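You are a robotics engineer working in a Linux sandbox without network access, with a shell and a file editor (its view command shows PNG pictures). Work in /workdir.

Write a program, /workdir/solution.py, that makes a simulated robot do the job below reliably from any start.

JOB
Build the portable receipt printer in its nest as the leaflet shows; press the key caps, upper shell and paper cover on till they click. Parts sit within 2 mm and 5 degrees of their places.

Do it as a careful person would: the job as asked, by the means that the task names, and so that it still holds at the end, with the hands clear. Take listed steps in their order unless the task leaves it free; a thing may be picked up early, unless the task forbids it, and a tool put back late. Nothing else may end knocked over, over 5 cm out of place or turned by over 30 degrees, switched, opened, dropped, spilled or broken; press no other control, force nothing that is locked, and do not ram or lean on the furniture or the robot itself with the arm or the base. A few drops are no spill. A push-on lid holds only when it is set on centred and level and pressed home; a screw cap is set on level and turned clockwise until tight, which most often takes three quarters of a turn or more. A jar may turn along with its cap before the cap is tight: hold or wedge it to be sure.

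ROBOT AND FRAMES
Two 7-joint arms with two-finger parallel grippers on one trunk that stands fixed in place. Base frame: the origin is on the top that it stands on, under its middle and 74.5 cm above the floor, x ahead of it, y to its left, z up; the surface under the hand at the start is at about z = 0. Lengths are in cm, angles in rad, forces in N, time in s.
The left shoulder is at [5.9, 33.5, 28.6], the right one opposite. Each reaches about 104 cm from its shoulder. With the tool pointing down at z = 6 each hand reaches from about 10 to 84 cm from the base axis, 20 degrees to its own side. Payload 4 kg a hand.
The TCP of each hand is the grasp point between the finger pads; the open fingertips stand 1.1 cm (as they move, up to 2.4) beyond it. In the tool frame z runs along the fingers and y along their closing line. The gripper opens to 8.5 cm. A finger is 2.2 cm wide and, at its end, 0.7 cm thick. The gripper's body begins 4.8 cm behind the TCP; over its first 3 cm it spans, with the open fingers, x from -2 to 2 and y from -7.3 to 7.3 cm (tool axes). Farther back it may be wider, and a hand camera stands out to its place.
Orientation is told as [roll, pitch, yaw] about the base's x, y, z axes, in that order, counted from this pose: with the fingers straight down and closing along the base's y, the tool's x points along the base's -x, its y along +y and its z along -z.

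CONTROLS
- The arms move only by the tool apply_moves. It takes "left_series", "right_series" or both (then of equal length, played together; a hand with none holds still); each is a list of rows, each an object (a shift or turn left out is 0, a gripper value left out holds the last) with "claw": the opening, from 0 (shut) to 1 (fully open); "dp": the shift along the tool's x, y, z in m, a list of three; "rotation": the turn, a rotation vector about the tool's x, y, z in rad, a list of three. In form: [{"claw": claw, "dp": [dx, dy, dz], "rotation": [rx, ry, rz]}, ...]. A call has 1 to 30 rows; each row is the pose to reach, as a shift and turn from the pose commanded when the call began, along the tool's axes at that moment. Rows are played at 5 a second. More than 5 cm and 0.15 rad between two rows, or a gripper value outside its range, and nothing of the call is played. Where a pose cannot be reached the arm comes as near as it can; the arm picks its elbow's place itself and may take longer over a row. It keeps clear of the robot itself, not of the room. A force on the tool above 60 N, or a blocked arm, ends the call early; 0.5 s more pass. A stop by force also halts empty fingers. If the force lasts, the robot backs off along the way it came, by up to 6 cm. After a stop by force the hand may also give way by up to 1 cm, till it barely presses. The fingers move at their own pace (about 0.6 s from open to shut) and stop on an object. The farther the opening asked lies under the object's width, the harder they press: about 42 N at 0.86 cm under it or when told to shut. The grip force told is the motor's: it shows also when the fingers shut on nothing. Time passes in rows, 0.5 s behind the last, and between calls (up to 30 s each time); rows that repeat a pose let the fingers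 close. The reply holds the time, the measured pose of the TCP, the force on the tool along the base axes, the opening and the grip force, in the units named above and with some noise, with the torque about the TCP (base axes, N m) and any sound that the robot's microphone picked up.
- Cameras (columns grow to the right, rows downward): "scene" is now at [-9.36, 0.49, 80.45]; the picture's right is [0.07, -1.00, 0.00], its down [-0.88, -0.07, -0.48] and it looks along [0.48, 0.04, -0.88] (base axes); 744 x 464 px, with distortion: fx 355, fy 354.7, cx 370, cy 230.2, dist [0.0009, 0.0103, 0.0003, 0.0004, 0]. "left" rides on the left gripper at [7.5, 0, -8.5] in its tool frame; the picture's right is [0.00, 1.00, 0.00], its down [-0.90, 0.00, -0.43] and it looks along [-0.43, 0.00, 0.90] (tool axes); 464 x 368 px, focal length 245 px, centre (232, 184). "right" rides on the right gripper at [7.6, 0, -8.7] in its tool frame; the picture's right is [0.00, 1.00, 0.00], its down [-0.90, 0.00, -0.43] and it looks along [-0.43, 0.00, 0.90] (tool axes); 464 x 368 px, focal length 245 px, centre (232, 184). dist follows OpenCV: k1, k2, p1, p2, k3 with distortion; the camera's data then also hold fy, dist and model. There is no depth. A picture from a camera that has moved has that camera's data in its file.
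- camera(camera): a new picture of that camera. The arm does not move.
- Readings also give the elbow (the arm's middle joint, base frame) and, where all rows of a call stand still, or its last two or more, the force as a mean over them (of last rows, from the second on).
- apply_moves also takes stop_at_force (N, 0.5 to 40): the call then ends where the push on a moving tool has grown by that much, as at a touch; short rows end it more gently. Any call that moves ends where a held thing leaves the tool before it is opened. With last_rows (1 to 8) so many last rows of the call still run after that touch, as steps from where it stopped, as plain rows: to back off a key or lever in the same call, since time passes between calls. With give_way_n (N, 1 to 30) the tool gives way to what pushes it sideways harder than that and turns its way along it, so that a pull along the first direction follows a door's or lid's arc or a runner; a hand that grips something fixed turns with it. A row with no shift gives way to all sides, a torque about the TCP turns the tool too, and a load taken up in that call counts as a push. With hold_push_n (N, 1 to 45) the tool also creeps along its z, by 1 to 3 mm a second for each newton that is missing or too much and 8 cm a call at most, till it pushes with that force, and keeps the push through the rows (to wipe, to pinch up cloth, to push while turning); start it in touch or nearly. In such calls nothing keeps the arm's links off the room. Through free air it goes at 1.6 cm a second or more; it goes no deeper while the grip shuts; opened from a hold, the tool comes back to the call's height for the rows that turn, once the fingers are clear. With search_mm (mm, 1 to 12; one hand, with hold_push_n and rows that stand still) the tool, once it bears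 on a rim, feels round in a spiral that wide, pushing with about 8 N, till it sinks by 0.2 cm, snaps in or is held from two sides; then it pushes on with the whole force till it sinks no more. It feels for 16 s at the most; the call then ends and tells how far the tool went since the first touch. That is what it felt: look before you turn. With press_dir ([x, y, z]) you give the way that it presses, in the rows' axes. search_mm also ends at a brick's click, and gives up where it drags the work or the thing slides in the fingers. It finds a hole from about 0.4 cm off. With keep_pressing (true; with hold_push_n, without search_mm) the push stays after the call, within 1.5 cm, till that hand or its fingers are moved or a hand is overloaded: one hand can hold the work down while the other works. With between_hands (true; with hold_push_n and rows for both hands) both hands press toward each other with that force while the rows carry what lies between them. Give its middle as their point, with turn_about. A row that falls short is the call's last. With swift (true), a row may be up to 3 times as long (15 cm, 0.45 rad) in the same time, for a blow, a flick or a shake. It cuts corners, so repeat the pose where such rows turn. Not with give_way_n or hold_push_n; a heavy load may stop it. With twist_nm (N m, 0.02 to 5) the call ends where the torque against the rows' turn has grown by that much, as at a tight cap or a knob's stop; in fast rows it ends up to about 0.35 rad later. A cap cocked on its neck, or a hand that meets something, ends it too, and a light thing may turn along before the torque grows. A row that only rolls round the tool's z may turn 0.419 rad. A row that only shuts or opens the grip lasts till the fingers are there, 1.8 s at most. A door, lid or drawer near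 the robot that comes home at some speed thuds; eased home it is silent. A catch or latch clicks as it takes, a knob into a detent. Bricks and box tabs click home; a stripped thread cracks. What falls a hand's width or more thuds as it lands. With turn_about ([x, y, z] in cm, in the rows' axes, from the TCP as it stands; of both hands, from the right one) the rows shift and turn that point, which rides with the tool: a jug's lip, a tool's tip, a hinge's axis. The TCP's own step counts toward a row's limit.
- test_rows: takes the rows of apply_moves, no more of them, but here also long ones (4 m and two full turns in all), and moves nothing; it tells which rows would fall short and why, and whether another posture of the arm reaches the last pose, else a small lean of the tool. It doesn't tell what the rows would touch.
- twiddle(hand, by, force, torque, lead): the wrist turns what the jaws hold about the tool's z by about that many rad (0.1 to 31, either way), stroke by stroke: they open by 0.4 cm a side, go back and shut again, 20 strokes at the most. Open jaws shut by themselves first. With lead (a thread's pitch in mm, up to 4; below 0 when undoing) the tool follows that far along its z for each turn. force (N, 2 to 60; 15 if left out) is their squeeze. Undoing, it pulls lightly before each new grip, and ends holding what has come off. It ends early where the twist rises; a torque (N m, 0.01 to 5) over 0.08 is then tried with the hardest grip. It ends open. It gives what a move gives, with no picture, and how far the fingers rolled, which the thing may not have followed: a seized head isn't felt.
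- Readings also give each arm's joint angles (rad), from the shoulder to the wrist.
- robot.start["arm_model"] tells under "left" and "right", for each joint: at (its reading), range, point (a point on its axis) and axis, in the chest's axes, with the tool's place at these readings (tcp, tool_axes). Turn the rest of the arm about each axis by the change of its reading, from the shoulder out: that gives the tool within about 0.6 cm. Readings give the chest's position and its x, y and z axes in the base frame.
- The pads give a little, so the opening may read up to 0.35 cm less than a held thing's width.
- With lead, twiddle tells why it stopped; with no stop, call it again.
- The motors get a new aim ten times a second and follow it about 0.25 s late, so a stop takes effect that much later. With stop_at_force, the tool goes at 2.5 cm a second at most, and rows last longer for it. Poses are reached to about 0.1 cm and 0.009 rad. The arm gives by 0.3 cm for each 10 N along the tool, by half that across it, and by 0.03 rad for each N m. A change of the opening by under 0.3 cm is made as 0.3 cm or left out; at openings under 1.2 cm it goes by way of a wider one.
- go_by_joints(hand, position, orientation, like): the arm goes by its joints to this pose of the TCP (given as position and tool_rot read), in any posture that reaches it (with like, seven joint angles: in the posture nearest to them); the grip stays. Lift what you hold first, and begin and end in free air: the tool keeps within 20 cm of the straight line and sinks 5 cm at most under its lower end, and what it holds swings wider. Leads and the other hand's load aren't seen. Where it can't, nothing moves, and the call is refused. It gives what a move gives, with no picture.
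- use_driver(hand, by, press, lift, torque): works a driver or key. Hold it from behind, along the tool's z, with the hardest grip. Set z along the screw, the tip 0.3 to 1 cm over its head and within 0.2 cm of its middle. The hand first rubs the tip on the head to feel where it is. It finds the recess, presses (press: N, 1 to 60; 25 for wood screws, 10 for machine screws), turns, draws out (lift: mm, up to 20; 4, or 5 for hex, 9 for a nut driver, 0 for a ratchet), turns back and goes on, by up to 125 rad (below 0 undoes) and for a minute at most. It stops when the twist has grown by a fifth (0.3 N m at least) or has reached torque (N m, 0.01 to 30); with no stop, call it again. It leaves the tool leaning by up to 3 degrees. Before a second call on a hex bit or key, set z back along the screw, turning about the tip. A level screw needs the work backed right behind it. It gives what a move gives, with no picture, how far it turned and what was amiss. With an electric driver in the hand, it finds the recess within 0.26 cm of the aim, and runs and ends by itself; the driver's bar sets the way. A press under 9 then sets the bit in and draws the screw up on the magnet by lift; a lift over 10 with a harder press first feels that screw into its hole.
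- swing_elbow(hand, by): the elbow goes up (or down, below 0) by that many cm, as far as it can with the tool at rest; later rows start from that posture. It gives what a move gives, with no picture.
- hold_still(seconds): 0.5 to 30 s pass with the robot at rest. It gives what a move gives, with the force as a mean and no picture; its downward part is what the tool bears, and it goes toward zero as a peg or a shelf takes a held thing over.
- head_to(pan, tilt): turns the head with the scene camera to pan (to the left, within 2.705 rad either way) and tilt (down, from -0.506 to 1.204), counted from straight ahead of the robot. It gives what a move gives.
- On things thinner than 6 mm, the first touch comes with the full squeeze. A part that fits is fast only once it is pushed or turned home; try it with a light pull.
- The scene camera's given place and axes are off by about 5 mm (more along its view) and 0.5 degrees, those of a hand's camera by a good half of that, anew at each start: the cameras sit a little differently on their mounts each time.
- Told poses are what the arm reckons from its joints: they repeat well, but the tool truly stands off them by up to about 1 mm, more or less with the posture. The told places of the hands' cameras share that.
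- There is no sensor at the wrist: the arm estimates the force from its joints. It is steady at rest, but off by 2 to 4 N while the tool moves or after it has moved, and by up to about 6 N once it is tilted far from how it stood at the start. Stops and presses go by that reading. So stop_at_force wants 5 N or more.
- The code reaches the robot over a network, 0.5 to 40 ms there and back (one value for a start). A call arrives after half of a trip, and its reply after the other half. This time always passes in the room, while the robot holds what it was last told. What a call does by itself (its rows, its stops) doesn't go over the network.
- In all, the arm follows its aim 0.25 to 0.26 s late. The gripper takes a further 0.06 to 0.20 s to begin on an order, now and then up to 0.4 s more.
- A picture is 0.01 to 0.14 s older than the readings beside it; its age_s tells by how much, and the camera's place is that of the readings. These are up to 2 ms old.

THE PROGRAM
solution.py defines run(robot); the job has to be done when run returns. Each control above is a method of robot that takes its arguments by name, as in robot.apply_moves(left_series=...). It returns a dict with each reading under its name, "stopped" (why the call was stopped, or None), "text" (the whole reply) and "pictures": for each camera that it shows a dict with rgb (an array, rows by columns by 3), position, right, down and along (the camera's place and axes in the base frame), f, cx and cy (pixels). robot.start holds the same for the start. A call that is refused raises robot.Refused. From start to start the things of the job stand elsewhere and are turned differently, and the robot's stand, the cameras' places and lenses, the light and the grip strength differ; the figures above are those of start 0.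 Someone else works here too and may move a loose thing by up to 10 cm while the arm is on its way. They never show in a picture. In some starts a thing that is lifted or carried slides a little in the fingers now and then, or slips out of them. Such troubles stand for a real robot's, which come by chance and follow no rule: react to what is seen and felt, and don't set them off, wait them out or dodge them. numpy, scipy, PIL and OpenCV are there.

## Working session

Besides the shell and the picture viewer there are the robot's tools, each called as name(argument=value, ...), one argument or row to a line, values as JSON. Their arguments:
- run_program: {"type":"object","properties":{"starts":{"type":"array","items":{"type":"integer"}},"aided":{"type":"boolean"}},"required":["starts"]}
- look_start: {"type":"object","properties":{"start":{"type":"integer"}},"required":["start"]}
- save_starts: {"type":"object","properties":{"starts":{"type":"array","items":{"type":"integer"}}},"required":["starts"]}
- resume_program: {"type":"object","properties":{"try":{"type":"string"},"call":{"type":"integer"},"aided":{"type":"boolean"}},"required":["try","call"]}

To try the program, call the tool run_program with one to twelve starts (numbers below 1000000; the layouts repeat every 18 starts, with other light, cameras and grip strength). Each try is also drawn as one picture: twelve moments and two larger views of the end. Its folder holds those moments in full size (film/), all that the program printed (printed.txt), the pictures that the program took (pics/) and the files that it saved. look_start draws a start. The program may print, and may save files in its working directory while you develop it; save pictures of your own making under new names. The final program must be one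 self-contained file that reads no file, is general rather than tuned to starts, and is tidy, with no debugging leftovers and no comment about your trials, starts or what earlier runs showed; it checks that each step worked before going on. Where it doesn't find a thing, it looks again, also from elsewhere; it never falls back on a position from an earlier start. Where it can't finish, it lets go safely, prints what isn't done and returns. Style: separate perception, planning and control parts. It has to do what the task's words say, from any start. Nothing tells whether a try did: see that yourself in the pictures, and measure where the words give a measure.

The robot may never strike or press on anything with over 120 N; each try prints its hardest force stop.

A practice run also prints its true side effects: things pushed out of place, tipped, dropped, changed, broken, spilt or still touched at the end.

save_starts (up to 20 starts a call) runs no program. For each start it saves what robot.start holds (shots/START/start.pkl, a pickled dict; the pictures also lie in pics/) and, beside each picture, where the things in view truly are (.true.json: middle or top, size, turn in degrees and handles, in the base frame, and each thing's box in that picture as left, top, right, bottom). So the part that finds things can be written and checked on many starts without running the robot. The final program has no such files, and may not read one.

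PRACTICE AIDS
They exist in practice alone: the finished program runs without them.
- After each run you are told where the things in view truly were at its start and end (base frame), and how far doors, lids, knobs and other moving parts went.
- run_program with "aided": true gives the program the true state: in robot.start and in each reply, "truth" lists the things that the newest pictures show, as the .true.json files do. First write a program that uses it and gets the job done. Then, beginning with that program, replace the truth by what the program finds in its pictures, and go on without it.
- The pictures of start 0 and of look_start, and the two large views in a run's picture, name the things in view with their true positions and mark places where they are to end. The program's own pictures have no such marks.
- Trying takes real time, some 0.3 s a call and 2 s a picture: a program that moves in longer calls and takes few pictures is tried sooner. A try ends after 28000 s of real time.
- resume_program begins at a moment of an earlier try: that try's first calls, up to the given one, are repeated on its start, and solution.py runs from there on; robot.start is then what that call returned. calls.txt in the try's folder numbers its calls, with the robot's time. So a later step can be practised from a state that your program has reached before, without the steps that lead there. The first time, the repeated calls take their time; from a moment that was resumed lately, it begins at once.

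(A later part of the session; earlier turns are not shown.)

run_program(
  starts=[213,214,215,216,217,218,223,241,219,220],
  aided=true,
)

```text
start 213: the program ran to its end; ended at 464 s after 264 calls; force stops 0; side effects: none; picture: runs/032_start213/film.png
truly, at the start (base frame, cm): grey lower shell middle [21.2, 14.3, 1.4], turned -85.0 degrees; blue battery pack middle [34.9, 16.2, 1.0], turned 137.0 degrees; charging jack middle [21.5, 24.6, 0.6], turned -168.0 degrees; yellow-labelled printer module middle [36.8, 25.9, 1.6], turned -148.0 degrees; green control board middle [47.5, 15.3, 1.9], turned -82.0 degrees; display module middle [47.7, 7.2, 0.6], turned 179.0 degrees; white paper roll middle [17.5, 2.2, 1.5], turned -26.0 degrees; green key cap middle [21.8, -28.6, 0.6], turned 96.0 degrees; red key cap middle [15.0, -16.8, 0.6], turned -3.0 degrees; orange upper shell middle [41.7, -10.4, 1.3], turned 96.0 degrees; smoked paper cover middle [46.8, -22.7, 0.6], turned 177.0 degrees; leaflet middle [63.5, 7.7, 13.3], turned -90.0 degrees; roll cradle middle [31.8, -26.0, 0.6], turned -90.0 degrees
truly, at the end (base frame, cm): grey lower shell middle [31.8, 1.0, 2.2], turned -90.0 degrees; yellow-labelled printer module middle [36.1, 1.0, 2.7], turned 90.0 degrees; green control board middle [29.8, 0.9, 3.6], turned -90.0 degrees; display module middle [30.9, 0.9, 3.9], turned 90.0 degrees; white paper roll middle [36.7, 1.0, 2.9], turned -90.0 degrees; green key cap middle [28.3, 3.1, 4.2], turned 120.0 degrees; red key cap middle [28.3, -1.3, 4.2], turned 108.0 degrees; orange upper shell middle [31.8, 1.0, 3.9], turned -90.0 degrees; smoked paper cover middle [36.5, 1.0, 5.2], turned -90.0 degrees; board rest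 middle [47.5, 15.3, 0.7], turned -82.0 degrees; leaflet middle [63.5, 7.7, 13.3], turned -90.0 degrees; yellow parts bin middle [65.8, 53.0, 3.8], turned -90.0 degrees

start 214: the program ran to its end; ended at 465 s after 289 calls; force stops 0; side effects: none; picture: runs/032_start214/film.png
truly, at the start (base frame, cm): grey lower shell middle [17.9, 4.6, 1.4], turned 5.0 degrees; blue battery pack middle [38.7, 3.3, 1.0], turned -113.0 degrees; charging jack middle [25.6, 13.5, 0.6], turned -122.0 degrees; yellow-labelled printer module middle [13.0, 22.3, 1.6], turned 115.0 degrees; green control board middle [38.8, 15.4, 1.9], turned -78.0 degrees; display module middle [15.8, -13.8, 0.6], turned -96.0 degrees; white paper roll middle [18.5, -10.5, 1.5], turned -88.0 degrees; green key cap middle [41.7, -34.8, 0.6], turned 127.0 degrees; red key cap middle [28.0, -17.0, 0.6], turned 92.0 degrees; orange upper shell middle [40.7, -23.2, 1.3], turned -177.0 degrees; smoked paper cover middle [25.7, -25.4, 0.6], turned 45.0 degrees; roll cradle middle [31.8, -36.0, 0.6], turned -90.0 degrees; leaflet middle [62.1, -10.2, 13.3], turned -91.0 degrees; black parts bin middle [65.8, -59.0, 3.8], turned -90.0 degrees
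truly, at the end (base frame, cm): grey lower shell middle [31.8, -9.0, 2.2], turned -90.0 degrees; yellow-labelled printer module middle [36.1, -9.0, 2.7], turned 89.0 degrees; green control board middle [29.7, -9.0, 3.6], turned -90.0 degrees; display module middle [30.8, -9.0, 3.9], turned -90.0 degrees; white paper roll middle [36.8, -9.1, 2.9], turned -91.0 degrees; green key cap middle [28.2, -6.8, 4.2], turned 172.0 degrees; red key cap middle [28.2, -11.2, 4.2], turned 95.0 degrees; orange upper shell middle [31.8, -9.0, 3.9], turned -90.0 degrees; smoked paper cover middle [36.5, -9.0, 5.2], turned 90.0 degrees; board rest middle [38.8, 15.4, 0.7], turned -78.0 degrees; yellow parts bin middle [65.8, 43.0, 3.8], turned -90.0 degrees

start 215: the program ran to its end; ended at 627 s after 351 calls; force stops 0; side effects: none; picture: runs/032_start215/film.png
truly, at the start (base frame, cm): grey lower shell middle [27.2, 24.6, 1.4], turned -87.0 degrees; blue battery pack middle [24.3, 40.6, 1.0], turned -83.0 degrees; charging jack middle [46.1, 10.9, 0.6], turned 137.0 degrees; yellow-labelled printer module middle [12.8, 2.7, 1.6], turned 180.0 degrees; green control board middle [43.9, 25.2, 1.9], turned -95.0 degrees; display module middle [41.0, -34.4, 0.6], turned 5.0 degrees; white paper roll middle [27.2, -30.4, 1.5], turned 102.0 degrees; green key cap middle [25.8, -21.4, 0.6], turned 60.0 degrees; red key cap middle [43.8, 4.8, 0.6], turned 116.0 degrees; orange upper shell middle [23.4, -6.8, 1.3], turned 93.0 degrees; smoked paper cover middle [43.9, -21.0, 0.6], turned 25.0 degrees; board rest middle [43.9, 25.2, 0.7], turned -95.0 degrees; leaflet middle [62.7, 6.0, 13.3], turned -90.0 degrees; roll cradle middle [31.8, -21.0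, 0.6], turned -90.0 degrees; yellow parts bin middle [65.8, 58.0, 3.8], turned -90.0 degrees
truly, at the end (base frame, cm): grey lower shell middle [31.8, 6.0, 2.2], turned -90.0 degrees; yellow-labelled printer module middle [36.0, 5.9, 2.7], turned 90.0 degrees; green control board middle [29.6, 5.9, 3.6], turned -90.0 degrees; display module middle [30.7, 5.9, 3.9], turned 90.0 degrees; white paper roll middle [36.7, 6.0, 2.9], turned 90.0 degrees; green key cap middle [28.1, 8.1, 4.2], turned 82.0 degrees; red key cap middle [28.1, 3.7, 4.2], turned 26.0 degrees; orange upper shell middle [31.8, 6.0, 3.9], turned -90.0 degrees; smoked paper cover middle [36.4, 6.0, 5.2], turned 90.0 degrees; board rest middle [43.9, 25.2, 0.7], turned -95.0 degrees; yellow parts bin middle [65.8, 58.0, 3.8], turned -90.0 degrees; leaflet middle [62.7, 6.0, 13.3], turned -90.0 degrees

start 216: the program ran to its end; ended at 728 s after 415 calls; force stops 0; side effects: none; picture: runs/032_start216/film.png
truly, at the start (base frame, cm): grey lower shell middle [30.9, 16.0, 1.4], turned -65.0 degrees; blue battery pack middle [10.6, 23.9, 1.0], turned 155.0 degrees; charging jack middle [14.1, 1.2, 0.6], turned -116.0 degrees; yellow-labelled printer module middle [51.9, 28.5, 1.6], turned 73.0 degrees; green control board middle [46.1, 14.9, 1.9], turned -98.0 degrees; display module middle [27.8, -29.5, 0.6], turned 12.0 degrees; white paper roll middle [18.1, -21.0, 1.5], turned 102.0 degrees; green key cap middle [11.4, -26.7, 0.6], turned -148.0 degrees; red key cap middle [32.5, -5.9, 0.6], turned 136.0 degrees; orange upper shell middle [38.1, -13.3, 1.3], turned -89.0 degrees; smoked paper cover middle [25.2, -10.3, 0.6], turned 109.0 degrees; leaflet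 middle [61.7, -0.3, 13.3], turned -90.0 degrees; roll cradle middle [25.3, -21.8, 0.6], turned -84.0 degrees; yellow parts bin middle [65.8, 53.0, 3.8], turned -90.0 degrees
truly, at the end (base frame, cm): grey lower shell middle [31.8, 1.0, 2.2], turned -90.0 degrees; yellow-labelled printer module middle [36.1, 1.0, 2.7], turned 90.0 degrees; green control board middle [29.8, 0.9, 3.6], turned -90.0 degrees; display module middle [30.9, 0.9, 3.9], turned 91.0 degrees; white paper roll middle [36.8, 1.0, 3.0], turned 90.0 degrees; green key cap middle [28.3, 3.1, 4.2], turned -102.0 degrees; red key cap middle [28.3, -1.3, 4.2], turned 13.0 degrees; orange upper shell middle [31.8, 1.0, 3.9], turned -90.0 degrees; smoked paper cover middle [36.5, 1.0, 5.2], turned 90.0 degrees; board rest middle [46.1, 14.9, 0.7], turned -98.0 degrees; yellow parts bin middle [65.8, 53.0, 3.8], turned -90.0 degrees

start 217: the program ran to its end; ended at 418 s after 256 calls; force stops 0; side effects: none; picture: runs/032_start217/film.png
truly, at the start (base frame, cm): grey lower shell middle [26.1, 28.8, 1.4], turned 129.0 degrees; blue battery pack middle [26.1, 48.3, 1.0], turned 12.0 degrees; charging jack middle [19.1, 7.5, 0.6], turned -90.0 degrees; yellow-labelled printer module middle [53.4, 38.2, 1.6], turned 156.0 degrees; green control board middle [43.4, 21.0, 1.9], turned -80.0 degrees; display module middle [44.0, 10.8, 0.6], turned -108.0 degrees; white paper roll middle [29.7, -24.7, 1.5], turned -10.0 degrees; green key cap middle [18.6, 17.1, 0.6], turned 8.0 degrees; red key cap middle [24.4, -12.0, 0.6], turned 125.0 degrees; orange upper shell middle [39.9, -2.9, 1.3], turned -83.0 degrees; smoked paper cover middle [19.5, 0.3, 0.6], turned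 -113.0 degrees; leaflet middle [62.9, 10.1, 13.3], turned -91.0 degrees; roll cradle middle [31.8, -16.0, 0.6], turned -90.0 degrees
truly, at the end (base frame, cm): grey lower shell middle [31.8, 11.0, 2.2], turned -90.0 degrees; blue battery pack middle [29.6, 11.0, 2.0], turned -90.0 degrees; charging jack middle [25.7, 11.1, 1.6], turned 180.0 degrees; yellow-labelled printer module middle [36.1, 11.0, 2.7], turned 90.0 degrees; green control board middle [29.7, 11.1, 3.6], turned -90.0 degrees; display module middle [30.8, 11.1, 3.9], turned -91.0 degrees; white paper roll middle [36.8, 11.0, 2.9], turned 90.0 degrees; green key cap middle [28.3, 13.3, 4.2], turned -83.0 degrees; red key cap middle [28.2, 8.9, 4.2], turned 57.0 degrees; orange upper shell middle [31.8, 11.0, 3.9], turned -90.0 degrees; smoked paper cover middle [36.5, 11.0, 5.2], turned -90.0 degrees; roll cradle middle [31.8, -16.0, 0.6], turned -90.0 degrees; black parts bin middle [65.8, -39.0, 3.8], turned -90.0 degrees

start 218: the program ran to its end; ended at 627 s after 366 calls; force stops 0; side effects: none; picture: runs/032_start218/film.png
truly, at the start (base frame, cm): grey lower shell middle [44.2, 36.2, 1.4], turned -15.0 degrees; blue battery pack middle [12.5, 18.7, 1.0], turned 5.0 degrees; charging jack middle [15.5, 12.4, 0.6], turned -73.0 degrees; yellow-labelled printer module middle [28.1, 33.6, 1.6], turned 91.0 degrees; green control board middle [34.0, 11.7, 1.9], turned -83.0 degrees; display module middle [20.1, 0.4, 0.6], turned 116.0 degrees; white paper roll middle [39.9, -30.3, 1.5], turned 120.0 degrees; green key cap middle [40.1, -5.9, 0.6], turned -46.0 degrees; red key cap middle [60.8, -27.9, 0.6], turned 135.0 degrees; orange upper shell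 middle [36.9, -14.0, 1.3], turned -95.0 degrees; smoked paper cover middle [5.8, -20.9, 0.6], turned -143.0 degrees; leaflet middle [63.4, 1.6, 13.3], turned -91.0 degrees; roll cradle middle [31.8, -26.0, 0.6], turned -90.0 degrees; black parts bin middle [65.8, -49.0, 3.8], turned -90.0 degrees
truly, at the end (base frame, cm): grey lower shell middle [31.8, 1.0, 2.2], turned -90.0 degrees; yellow-labelled printer module middle [36.0, 1.0, 2.7], turned 90.0 degrees; green control board middle [29.8, 1.0, 3.6], turned -90.0 degrees; display module middle [30.9, 1.0, 3.9], turned 90.0 degrees; white paper roll middle [36.7, 1.0, 2.9], turned 90.0 degrees; green key cap middle [28.3, 3.2, 4.2], turned -48.0 degrees; red key cap middle [28.3, -1.2, 4.2], turned -14.0 degrees; orange upper shell middle [31.8, 1.0, 3.9], turned -90.0 degrees; smoked paper cover middle [36.5, 1.0, 5.2], turned -90.0 degrees; yellow parts bin middle [65.8, 53.0, 3.8], turned -90.0 degrees; board rest middle [34.0, 11.7, 0.7], turned -83.0 degrees

start 223: the program ran to its end; ended at 481 s after 275 calls; force stops 0; side effects: none; picture: runs/032_start223/film.png
truly, at the start (base frame, cm): grey lower shell middle [34.5, 19.7, 1.4], turned -119.0 degrees; blue battery pack middle [52.2, 19.8, 1.0], turned 43.0 degrees; charging jack middle [35.8, -1.0, 0.6], turned -108.0 degrees; yellow-labelled printer module middle [45.9, 30.7, 1.6], turned 142.0 degrees; green control board middle [42.0, 7.1, 1.9], turned -133.0 degrees; display module middle [10.5, 2.7, 0.6], turned -133.0 degrees; white paper roll middle [4.8, 8.5, 1.5], turned 133.0 degrees; green key cap middle [14.4, -12.8, 0.6], turned 156.0 degrees; red key cap middle [30.1, -0.9, 0.6], turned -135.0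 degrees; orange upper shell middle [-12.7, -7.4, 1.3], turned 64.0 degrees; smoked paper cover middle [15.8, -5.0, 0.6], turned -45.0 degrees; leaflet middle [42.0, -16.4, 13.3], turned -136.0 degrees
truly, at the end (base frame, cm): grey lower shell middle [23.2, 6.5, 2.2], turned -135.0 degrees; charging jack middle [19.0, 10.8, 1.6], turned 135.0 degrees; yellow-labelled printer module middle [26.3, 3.5, 2.7], turned 45.0 degrees; green control board middle [21.8, 8.0, 3.6], turned -135.0 degrees; display module middle [22.5, 7.2, 3.9], turned -135.0 degrees; white paper roll middle [26.7, 3.0, 3.0], turned 45.0 degrees; green key cap middle [22.3, 10.6, 4.2], turned 179.0 degrees; red key cap middle [19.2, 7.5, 4.2], turned -45.0 degrees; orange upper shell middle [23.2, 6.5, 3.9], turned -135.0 degrees; smoked paper cover middle [26.5, 3.2, 5.2], turned -135.0 degrees; roll cradle middle [4.1, -12.6, 0.6], turned -135.0 degrees

start 241: the program ran to its end; ended at 728 s after 395 calls; force stops 0; side effects: none; picture: runs/032_start241/film.png
truly, at the start (base frame, cm): grey lower shell middle [34.5, 19.7, 1.4], turned -119.0 degrees; blue battery pack middle [52.2, 19.8, 1.0], turned 43.0 degrees; charging jack middle [35.8, -1.0, 0.6], turned -108.0 degrees; yellow-labelled printer module middle [45.9, 30.7, 1.6], turned 142.0 degrees; green control board middle [42.0, 7.1, 1.9], turned -133.0 degrees; display module middle [10.5, 2.7, 0.6], turned -133.0 degrees; white paper roll middle [4.8, 8.5, 1.5], turned 133.0 degrees; green key cap middle [14.4, -12.8, 0.6], turned 156.0 degrees; red key cap middle [30.1, -0.9, 0.6], turned -135.0 degrees; orange upper shell middle [-12.7, -7.4, 1.3], turned 64.0 degrees; smoked paper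 cover middle [15.8, -5.0, 0.6], turned -45.0 degrees; leaflet middle [42.0, -16.4, 13.3], turned -136.0 degrees
truly, at the end (base frame, cm): grey lower shell middle [23.3, 6.5, 2.2], turned -135.0 degrees; yellow-labelled printer module middle [26.4, 3.5, 2.7], turned 45.0 degrees; green control board middle [21.8, 7.9, 3.6], turned -135.0 degrees; display module middle [22.5, 7.1, 3.9], turned -135.0 degrees; white paper roll middle [26.8, 3.0, 2.9], turned 45.0 degrees; green key cap middle [22.3, 10.5, 4.2], turned 179.0 degrees; red key cap middle [19.2, 7.4, 4.2], turned 168.0 degrees; orange upper shell middle [23.3, 6.5, 3.9], turned -135.0 degrees; smoked paper cover middle [26.6, 3.2, 5.2], turned -135.0 degrees; roll cradle middle [4.1, -12.6, 0.6], turned -135.0 degrees

start 219: the program ran to its end; ended at 514 s after 291 calls; force stops 0; side effects: none; picture: runs/032_start219/film.png
truly, at the start (base frame, cm): grey lower shell middle [22.8, 10.5, 1.4], turned 101.0 degrees; blue battery pack middle [16.3, 26.3, 1.0], turned 115.0 degrees; charging jack middle [21.6, 34.4, 0.6], turned -82.0 degrees; yellow-labelled printer module middle [41.8, 33.3, 1.6], turned 149.0 degrees; green control board middle [38.3, 10.5, 1.9], turned -93.0 degrees; display module middle [39.3, -8.3, 0.6], turned 163.0 degrees; white paper roll middle [17.8, -37.3, 1.5], turned 78.0 degrees; green key cap middle [0.0, -13.3, 0.6], turned 83.0 degrees; red key cap middle [17.3, -9.1, 0.6], turned 48.0 degrees; orange upper shell middle [26.6, -17.3, 1.3], turned -86.0 degrees; smoked paper cover middle [42.7, -32.8, 0.6], turned 63.0 degrees; leaflet middle [57.4, 2.8, 13.3], turned -91.0 degrees; roll cradle middle [26.8, -31.0, 0.6], turned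 -90.0 degrees; black parts bin middle [60.8, -54.0, 3.8], turned -90.0 degrees
truly, at the end (base frame, cm): grey lower shell middle [26.9, -4.0, 2.2], turned -90.0 degrees; yellow-labelled printer module middle [31.1, -4.0, 2.7], turned 90.0 degrees; green control board middle [24.8, -4.1, 3.6], turned -90.0 degrees; display module middle [25.9, -4.0, 3.9], turned 90.0 degrees; white paper roll middle [31.8, -4.0, 3.0], turned -90.0 degrees; green key cap middle [23.3, -1.9, 4.2], turned 105.0 degrees; red key cap middle [23.3, -6.3, 4.2], turned 138.0 degrees; orange upper shell middle [26.9, -4.0, 3.9], turned -90.0 degrees; smoked paper cover middle [31.5, -4.0, 5.2], turned 90.0 degrees; black parts bin middle [60.8, -54.0, 3.8], turned -90.0 degrees; roll cradle middle [26.8, -31.0, 0.6], turned -90.0 degrees

start 220: the program ran to its end; ended at 496 s after 281 calls; force stops 0; side effects: none; picture: runs/032_start220/film.png
truly, at the start (base frame, cm): grey lower shell middle [26.4, 20.1, 1.4], turned 81.0 degrees; blue battery pack middle [36.2, 39.9, 1.0], turned -57.0 degrees; charging jack middle [15.3, 31.6, 0.6], turned -72.0 degrees; yellow-labelled printer module middle [43.0, 24.5, 1.6], turned 153.0 degrees; green control board middle [40.9, 12.7, 1.9], turned -86.0 degrees; display module middle [44.4, -2.9, 0.6], turned 90.0 degrees; white paper roll middle [13.8, -22.0, 1.5], turned 32.0 degrees; green key cap middle [18.7, -4.7, 0.6], turned -89.0 degrees; red key cap middle [22.6, -25.1, 0.6], turned -24.0 degrees; orange upper shell middle [37.9, -12.1, 1.3], turned -98.0 degrees; smoked paper cover middle [47.2, -34.8, 0.6], turned -122.0 degrees; leaflet middle [62.7, 3.4, 13.3], turned -92.0 degrees; roll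 cradle middle [31.8, -26.0, 0.6], turned -90.0 degrees; black parts bin middle [65.8, -49.0, 3.8], turned -90.0 degrees
truly, at the end (base frame, cm): grey lower shell middle [31.8, 1.0, 2.2], turned -90.0 degrees; yellow-labelled printer module middle [36.1, 1.0, 2.7], turned 90.0 degrees; green control board middle [29.8, 0.9, 3.6], turned -90.0 degrees; display module middle [30.9, 0.9, 3.9], turned 90.0 degrees; white paper roll middle [36.8, 1.0, 2.9], turned 90.0 degrees; green key cap middle [28.3, 3.1, 4.2], turned -67.0 degrees; red key cap middle [28.3, -1.3, 4.2], turned -92.0 degrees; orange upper shell middle [31.8, 1.0, 3.9], turned -90.0 degrees; smoked paper cover middle [36.5, 1.0, 5.2], turned -90.0 degrees; roll cradle middle [31.8, -26.0, 0.6], turned -90.0 degrees; board rest middle [40.9, 12.7, 0.7], turned -86.0 degrees; black parts bin middle [65.8, -49.0, 3.8], turned -90.0 degrees; yellow parts bin middle [65.8, 53.0, 3.8], turned -90.0 degrees; leaflet middle [62.7, 3.4, 13.3], turned -92.0 degrees
```

```bash
cd /workdir; cat dev/sum.sh; grep -H "TROUBLE\|^END" runs/032_*/log.txt | sed 's/runs.032_start//; s/.log.txt//' | cut -c1-130
```

```text
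#!/bin/bash
# summary of a batch
for d in /workdir/runs/$1_*; do echo "== $(basename $d) $(tail -1 $d/log.txt)"; awk '/^====/{s=$0} /TROUBLE|SLID|confirmed.*False|searc=|REFUSED|Traceback|Error|lowered False|limit at|left the|thud/{print "   ", s, "|", substr($0,1,170)}' $d/log.txt | head -${2:-12}; done
213:END seated 11 clock 463.9 pics 63 cpu 118
214:END seated 11 clock 465.3 pics 66 cpu 126
215:   TROUBLE in insert the jack slipped out of the fingers
215:   TROUBLE in set_down the battery slipped out of the fingers
215:   TROUBLE in take the display has moved
215:END seated 11 clock 627.5 pics 79 cpu 182
216:   TROUBLE in approach no hand can get at the battery
216:   TROUBLE in take the battery has moved
216:   TROUBLE in set_down the battery slipped out of the fingers
216:   TROUBLE in insert the red cap slipped out of the fingers
216:   TROUBLE in set_down the red cap slipped out of the fingers
216:END seated 11 clock 727.9 pics 87 cpu 214
217:END seated 11 clock 417.8 pics 60 cpu 106
218:   TROUBLE in insert the battery slipped out of the fingers
218:   TROUBLE in insert the red cap slipped out of the fingers
218:END seated 11 clock 627.0 pics 84 cpu 175
219:END seated 11 clock 513.7 pics 64 cpu 136
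220:END seated 11 clock 495.8 pics 63 cpu 125
223:END seated 11 clock 481.2 pics 63 cpu 142
241:   TROUBLE in insert the lower shell slipped out of the fingers
241:   TROUBLE in insert the jack slipped out of the fingers
241:   TROUBLE in set_down the red cap slipped out of the fingers
241:   TROUBLE in set_down the display slipped out of the fingers
241:   TROUBLE in insert the upper shell slipped out of the fingers
241:   TROUBLE in take the upper shell slipped out of the fingers
241:END seated 11 clock 728.3 pics 94 cpu 232
```

```bash
cd /workdir && sed -n 1,330p src/c_see.py
```

```text
# ======================================================================== perception

class View:
    """A picture with its camera. `hidden` marks the pixels that the robot itself covers."""

    def __init__(self, picture, camera=None):
        self.rgb = picture["rgb"].astype(np.float32)
        self.camera = told_camera(picture) if camera is None else camera
        self.focal = np.array([picture["f"], picture.get("fy", picture["f"])], float)
        self.centre = np.array([picture["cx"], picture["cy"]], float)
        if "dist" in picture:
            matrix = np.array([[self.focal[0], 0, self.centre[0]], [0, self.focal[1], self.centre[1]], [0, 0, 1]])
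            self.rgb = cv2.undistort(self.rgb, matrix, np.array(picture["dist"], float))
        self.hidden = (self.rgb.max(2) == 0).astype(np.uint8)
        self.balanced, self.known_slopes = self.rgb / 128, {}

    @property
    def eye(self):
        return self.camera[:3, 3]

    def depth(self, points):
        return (points - self.eye) @ self.camera[:3, 2]

    def project(self, points):
        local = (points - self.eye) @ self.camera[:3, :3]
        return local[..., :2] / np.maximum(local[..., 2:], 0.1) * self.focal + self.centre

    def rays(self, pixels):
        flat = (pixels - self.centre) / self.focal
        return np.concatenate([flat, np.ones_like(flat[..., :1])], -1) @ self.camera[:3, :3].T

    def on_level(self, pixels, z):
        rays = self.rays(np.asarray(pixels, float))
        return self.eye + rays * (z - self.eye[2]) / np.minimum(rays[..., 2:], -0.05)

    def shows(self, pixels):
        return sample(1 - self.hidden, pixels, cv2.INTER_NEAREST, cv2.BORDER_CONSTANT) > 0

    def share(self, shape, pose):
        """How much of a thing is in the picture."""
        return self.shows(self.project(placed(pose, shape.middle + np.r_[CORNERS, CORNERS / 2] * shape.half))).mean()

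    def paint_hull(self, mask, points):
        points = points[self.depth(points) > 1.0]
        if len(points) > 2:
            cv2.fillConvexPoly(mask, cv2.convexHull(np.round(self.project(points)).astype(np.int32)), 1)

    def outlines(self, bodies):
        """A mask of the pixels that the (shape, pose) pairs cover."""
        mask = np.zeros_like(self.hidden)
        for shape, pose in bodies:
            self.paint_hull(mask, placed(pose, shape.corners))
        return mask

    def hide_fingers(self, tool, opening):
        for centre, half in zip(*hand_boxes(opening, whole=False)):
            self.paint_hull(self.hidden, placed(tool, centre + CORNERS * (half + 0.04)))

    def hide_spheres(self, spheres):
        around = unit(np.array(list(product((-1, 0, 1), repeat=3)), float))
        for sphere in spheres:
            self.paint_hull(self.hidden, sphere[:3] + sphere[3] * around)

    def balance(self, middle, reach):
        """Expresses the colours as multiples of the bench top's, which prevails within `reach` of `middle`."""
        logs = np.log(cv2.resize(self.rgb, None, fx=0.25, fy=0.25, interpolation=cv2.INTER_AREA) + 4)
        pixels = 4 * pixel_grid((0, 0), logs.shape[1::-1], 1) + 1.5
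        near = np.linalg.norm(self.on_level(pixels, 0)[..., :2] - middle[:2], axis=-1) < reach
        near = self.shows(pixels) & (near | (near.sum() < 200))
        plain = near & (np.ptp(logs, axis=-1) < 0.4) & (logs.mean(-1) > np.percentile(logs[near].mean(-1), 90) - 0.7)
        level = np.median(logs[plain if plain.any() else near], axis=0)
        for blur in (60, 60, 25, 12, 12):
            weight = (near * likeness(tone(np.exp(logs - level)), width=0.45) ** 2)[..., None].astype(np.float32)
            sums = cv2.GaussianBlur(np.concatenate([weight * logs, weight], -1), (0, 0), blur)
            level = (sums[..., :3] + 0.01 * level) / (sums[..., 3:] + 0.01)
        self.balanced = self.rgb / cv2.resize(np.exp(level) - 4, self.rgb.shape[1::-1])

    def slopes(self, spread):
        """For each tone and 16 directions: how clearly it rises that way within `spread` pixels, from 0 to 255."""
        if spread not in self.known_slopes:
            tones = cv2.GaussianBlur(tone(self.balanced), (0, 0), 0.7)
            du, dv = (cv2.Sobel(tones, -1, 1 - k, k) / 8 for k in (0, 1))
            size = np.hypot(du, dv) + 1e-6
            disc = cv2.getStructuringElement(cv2.MORPH_ELLIPSE, (2 * spread + 1,) * 2)
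            clear = 255 * size ** 2 / (size ** 2 + 0.06)
            maps = (clear * cv2.pow(np.maximum((du * np.cos(way) + dv * np.sin(way)) / size, 0), 6)
                    for way in np.arange(16, dtype=np.float32) * PI / 8)
            self.known_slopes[spread] = np.array([cv2.dilate(m.astype(np.uint8), disc) for m in maps])
        return self.known_slopes[spread]


class BenchMap:
    """Where the bench top has been seen bare, in cells of 1 cm."""

    REACH = 95

    def __init__(self, supports):
        cells = pixel_grid([-self.REACH] * 2, [self.REACH + 1] * 2, 1)
        self.points = np.dstack([cells, np.zeros(cells.shape[:2])])
        self.bare = np.zeros(cells.shape[:2], np.uint8)
        self.supports = supports        # points where things stand; the top is sure to reach between them

    def add(self, view):
        pixels = view.project(self.points)
        self.bare |= view.shows(pixels) & (likeness(tone(sample(view.balanced, pixels)), width=1.0) > 0.35)

    def hull(self, points):
        return cv2.convexHull(np.round(np.array(points)[:, :2] + self.REACH).astype(np.int32))

    def room(self, bodies):
        """A function of points: how far the bare top reaches round each, with the (shape, pose) pairs on it."""
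        top = cv2.fillConvexPoly(np.zeros_like(self.bare), self.hull(self.supports), 1)
        free = cv2.dilate(top, np.ones((11, 11), np.uint8)) & cv2.medianBlur(self.bare, 3)
        for shape, pose in bodies:
            cv2.fillConvexPoly(free, self.hull(placed(pose, shape.corners)), 0)
        distances = cv2.distanceTransform(free, cv2.DIST_L2, 5)
        return lambda points: sample(distances, points[..., :2] + self.REACH)


def told_camera(picture):
    camera = np.eye(4)
    camera[:3, :3] = Rotation.from_matrix(np.array([picture[k] for k in ("right", "down", "along")]).T).as_matrix()
    camera[:3, 3] = picture["position"]
    return camera


def pixel_grid(low, high, step):
    return np.stack(np.meshgrid(np.arange(low[0], high[0], step), np.arange(low[1], high[1], step)), -1).astype(float)


def sample(image, pixels, how=cv2.INTER_LINEAR, border=cv2.BORDER_REPLICATE):
    flat = np.clip(pixels, -1e4, 1e4).astype(np.float32).reshape(-1, 2)
    rows = np.concatenate([flat, np.zeros((1024 - len(flat) % 1024, 2), np.float32)]).reshape(-1, 1024, 2)
    values = cv2.remap(image, rows, None, how, borderMode=border)
    return values.reshape(-1, *image.shape[2:])[:len(flat)].reshape(pixels.shape[:-1] + image.shape[2:])


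def tone(colours):
    """Brightness and two hue measures, 0 for the bench top and scaled so that 1 is a clear difference."""
    r, g, b = np.moveaxis(np.log(0.87 * np.maximum(colours, 0) + 0.13), -1, 0)
    return np.stack([(r + g + b) / 3 / 0.22, (r - g) / 0.11, ((r + g) / 2 - b) / 0.13], -1).astype(np.float32)


def likeness(seen, wanted=np.zeros(3), width=0.8):
    """Near 1 where the tones agree. The stronger a colour, the more it varies with the light."""
    return 1 / (1 + ((seen - wanted) ** 2).sum(-1) / (2 * width ** 2 + 0.25 * (wanted ** 2).sum(-1))) ** 2


def looks_like(seen, colours, shape):
    """The likeness of tones to a thing's colours, under any sheen that its surface may have."""
    return np.max([likeness(seen, tone((colours ** 2 + sheen) ** 0.5)) for sheen in shape.sheens], axis=0)


def first_hit(centres, halves, rounds, origin, rays):
    """For each ray: the distance to the first solid that it meets, that solid, and the normal there."""
    start = (origin - centres) / halves
    step = np.where(np.abs(rays) < 1e-9, 1e-9, rays)[:, None] / halves
    near, far = (-np.sign(step) - start) / step, (np.sign(step) - start) / step
    a, b, c = (step ** 2 * rounds).sum(-1) + 1e-12, (start * step * rounds).sum(-1), (start ** 2 * rounds).sum(-1) - 1
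    root = np.sqrt(np.maximum(b * b - a * c, 0))
    near = np.where(rounds, ((-b - root) / a)[..., None], near)
    far = np.where(rounds, ((-b + root) / a)[..., None], far)
    distance = np.where((near.max(-1) < far.min(-1)) & (near.max(-1) > 0), near.max(-1), np.inf)
    solid = len(centres) - 1 - np.argmin(distance[:, ::-1], 1)
    ray = np.arange(len(rays))
    distance, near = distance[ray, solid], near[ray, solid]
    spot = start[solid] + step[ray, solid] * np.minimum(distance, 1e4)[:, None]
    return distance, solid, unit(spot * (near == near.max(-1, keepdims=True)))


def render(bodies, eye, rays):
    """The colour and the distance that each ray should show, given (shape, pose) pairs on the bench."""
    colour, distance = np.ones((len(rays), 3)), np.full(len(rays), np.inf)
    ground = eye + rays * eye[2] / np.maximum(-rays[:, 2:], 0.05)
    for shape, pose in bodies:
        if pose[2, 3] < 1.5 and not (shape.clear or shape.lean):
            outside = np.maximum(np.abs(placed(inverse(pose), ground) - shape.middle) - shape.half, 0)[:, :2]
            shadow = np.exp(-2 * np.linalg.norm(outside, axis=1) / shape.top) * shape.radius / (shape.radius + 1)
            colour *= 1 - 0.45 * shadow[:, None]
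    for shape, pose in sorted(bodies, key=lambda body: body[0].clear):
        offset = placed(pose, shape.middle) - eye
        which = np.flatnonzero(np.linalg.norm(np.cross(unit(rays), offset), axis=1) < np.linalg.norm(shape.half) + 0.1)
        if not len(which):
            continue
        hit, solid, normal = first_hit(shape.centres, shape.halves, shape.round, placed(inverse(pose), eye),
                                       rays[which] @ pose[:3, :3])
        front = hit < distance[which]
        which, paint = which[front], shape.colours[solid[front]]
        if shape.clear:
            colour[which] = paint * (0.35 + 0.65 * colour[which])
        else:
            upward = normal[front, 2] if shape.lean else normal[front] @ pose[2, :3]
            colour[which] = paint * (0.48 + 0.52 * np.maximum(upward, 0) ** 0.6)[:, None]
        distance[which] = hit[front]
    return colour, distance


def edge_pieces(shape, eye, toppled):
    """Short runs of five points along the shape's edges, seen from `eye` in its own frame, with each run's inset."""
    runs, insets = [], []
    along = np.linspace(0.1, 0.9, 5)
    length = max(0.9, shape.radius / 8)

    def line(a, b, trim, inset=0.0):
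        span = np.linalg.norm(b - a) - 2 * trim
        count = max(1, round(span / length))
        for k in range(count if span > 0.15 else 0):
            runs.append(a + np.outer(trim + span * (k + along) / count, unit(b - a)))
            insets.append(inset * np.ones(3))

    for solid in (s for s in shape.solids if s.traced):
        centre, half, axes = np.array(solid.centre), np.array(solid.half), np.eye(3)
        if solid.axis < 0:
            for k, side, end in product(range(2 + toppled), (-1, 1), (1, -1) if half[2] > 0.1 else (1,)):
                out, up = np.delete(axes, k, 0) * [[side], [end]]
                middle = centre + (out + up) * half
                normal = unit(np.cross(axes[k], middle - eye))
                normal *= np.sign(normal @ (out + up))
                outline = min(normal @ out, normal @ up) > 0
                if outline or solid.fillet < 0.15:
                    inset = solid.fillet * (normal @ (out + up) - 1) * normal if outline else 0.0
                    line(middle - axes[k] * half, middle + axes[k] * half, min(0.55, 0.12 * half[k] + solid.fillet), inset)
        else:
            axis, (a, b) = axes[solid.axis], np.delete(axes, solid.axis, 0)
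            radius, count = half @ a, 12 if half @ a > 0.5 else 6
            for end, k in product((1, -1) if half @ axis > 0.1 else (1,), range(count)):
                angle = (k + along) * 2 * PI / count
                runs.append(centre + end * axis * half + radius * (np.outer(np.cos(angle), a) + np.outer(np.sin(angle), b)))
                insets.append(np.zeros(3))
            sight = eye - centre - axis * ((eye - centre) @ axis)
            sine = min(1.0, radius / np.linalg.norm(sight))
            for side in (-1, 1):
                middle = centre + radius * (sine * unit(sight) + side * np.sqrt(1 - sine ** 2) * np.cross(axis, unit(sight)))
                line(middle - axis * half, middle + axis * half, 0.2)
    return np.array(runs), np.array(insets)


def visible_edges(view, shape, pose, others):
    """The edge pieces that the camera should see: their points, their normals in the picture, the colours on both sides."""
    runs, insets = edge_pieces(shape, placed(inverse(pose), view.eye), is_toppled(pose) and not shape.lean)
    points = placed(pose, runs)
    pixels = view.project(points)
    normals = unit(np.gradient(pixels, axis=1)) @ [[0, 1], [-1, 0]]
    probes = pixels[:, 2, None] + normals[:, 2, None] * np.array([-0.6, 0.6])[:, None]
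    colour, distance = render([(shape, pose), *others], view.eye, view.rays(probes.reshape(-1, 2)))
    keep = np.linalg.norm(colour[1::2] - colour[::2], axis=1) > 0.2
    keep &= distance.reshape(-1, 2).min(1) > 0.975 * view.depth(points[:, 2])
    return placed(pose, runs - insets[:, None])[keep], normals[keep], colour.reshape(-1, 2, 3)[keep]


# ---- rough search: compare the colours and edges that a thing should show with the picture

class Likeness:
    """Compares a picture with how a thing would look at poses near a guess."""

    def __init__(self, view, shape, guess):
        self.view, self.shape = view, shape
        self.pixel = max(view.depth(placed(guess, shape.middle)) / view.focal[0], 0.03)
        self.blur = max(0.3, shape.radius / 30 / self.pixel)
        self.tones = tone(cv2.GaussianBlur(view.balanced, (0, 0), self.blur))

    def colour_scores(self, pose, shifts=np.zeros((1, 3))):
        """For each shift of the pose: near 1 where the picture has the thing's colours, and they end where they should."""
        view, shape = self.view, self.shape
        half = shape.half + np.clip(0.22 * shape.radius, 0.55, 2.0) * np.array([1, 1, 0.3])
        corners = view.project(placed(pose, shape.middle + CORNERS * half)).clip(-500, 1200)
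        low, high = corners.min(0), corners.max(0) + 1
        step = np.sqrt(np.prod(high - low) / 450)
        grid = pixel_grid(low, high, step)
        rays = view.rays(grid.reshape(-1, 2))
        around = first_hit(shape.middle[None], half[None], np.zeros((1, 3), bool), placed(inverse(pose), view.eye),
                           rays @ pose[:3, :3])[0]
        colours, distance = render([(shape, pose)], view.eye, rays)
        colours = cv2.GaussianBlur(colours.reshape(*grid.shape[:2], 3), (0, 0), np.hypot(self.blur, 0.7) / step).reshape(-1, 3)
        near = np.isfinite(around)
        colours, on = colours[near], np.isfinite(distance)[near]
        if on.sum() < 5 or on.all():
            return np.zeros(len(shifts))
        pixels = view.project(view.eye + rays[near] * np.where(on, distance[near], around[near])[:, None] + shifts[:, None])
        seen, shown, tones = sample(self.tones, pixels), view.shows(pixels), tone(colours)
        gain = (looks_like(seen[:, on], colours[on], shape) - likeness(seen[:, on])) * shown[:, on]
        inside = gain.sum(1) / np.maximum(shown[:, on].sum(1), 0.7 * on.sum()) / (1.05 - likeness(tones[on]).mean())
        spill = likeness(seen[:, ~on], np.median(tones[on], 0)) - likeness(seen[:, ~on], tones[~on])
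        return np.maximum(inside, 0) * np.where(shown[:, ~on], 0.55 - 0.55 * spill, 0.6).mean(1)

    def edge_scores(self, pose, shifts, slopes):
        """For each shift of the pose, which may include a small turn: the share of the thing's edges that the picture has."""
        points, normals, colours = visible_edges(self.view, self.shape, pose, ())
        rise = tone(colours[:, 1]) - tone(colours[:, 0])
        channel = np.abs(rise * [1, 0.8, 0.8]).argmax(1)
        uphill = normals[:, 2] * np.sign(np.take_along_axis(rise, channel[:, None], 1))
        way = np.round(np.arctan2(uphill[:, 1], uphill[:, 0]) * 8 / PI).astype(int) % 16
        moved = points[:, 2] + shifts[:, None, :3]
        if shifts.shape[1] > 3:
            moved += np.cross(shifts[:, None, 3:], points[:, 2] - placed(pose, self.shape.middle))
        pixels = self.view.project(moved)
        u, v = np.moveaxis(np.round(pixels).clip(0, np.array(slopes.shape[2:0:-1]) - 1).astype(int), -1, 0)
        shown = self.view.shows(pixels)
        return (slopes[way, v, u, channel] * shown).sum(1) / 255 / (np.maximum(shown.sum(1), 0.7 * len(way)) + 1)

    def best(self, guess, reach, step, yaws):
        """For each of the turns: the best score within reach of the guess, and its pose."""
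        offsets = np.arange(-np.ceil(reach / step), np.ceil(reach / step) + 1) * step
        shifts = np.array([(x, y, 0) for x in offsets for y in offsets])
        slopes, finds = self.view.slopes(int(0.7 * step / self.pixel + 0.5)), []
        for yaw in yaws:
            pose = self.shape.lying(*guess[:2, 3], heading(guess) + yaw, guess[2, 3])
            scores = np.sqrt(self.colour_scores(pose, shifts)) * self.edge_scores(pose, shifts, slopes)
            finds.append((float(scores.max()), shifted(pose, shifts[scores.argmax()])))
        return finds


def matches(view, shape, guess, reach, swing, count=1):
    """The poses near the guess (within `reach` and `swing`) that look most like the picture, with their scores."""
    compare = Likeness(view, shape, guess)
    step, turn = max(reach / 6, shape.radius / 9), PI / 12
    swing = min(swing, PI / shape.fold) if shape.fold else 0.0
    yaws = np.arange(-round(swing / turn), round(swing / turn) + (swing < PI / max(shape.fold, 1))) * turn
    rough = compare.best(guess, reach, step, yaws)
    peaks = [find for k, find in enumerate(rough) if find[0] >= max(rough[k - 1][0], rough[(k + 1) % len(rough)][0])]
    finer = np.array([0, -0.5, 0.5, -0.25, 0.25])[:5 if swing else 1] * turn
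    finds = [max(compare.best(pose, step, step / 3, finer), key=first) for _, pose in sorted(peaks, key=first)[::-1][:count]]
    return sorted(finds, key=first, reverse=True)


def main_colours(shape):
    """The colours that make up most of the thing as seen from above, and their mean."""
    targets = pixel_grid(-shape.half, shape.half, shape.radius / 15).reshape(-1, 2)
    colours, distance = render([(shape, shape.lying(0, 0, 0))], np.array([0, 0, 100.0]), np.c_[targets / 100, -np.ones(len(targets))])
```

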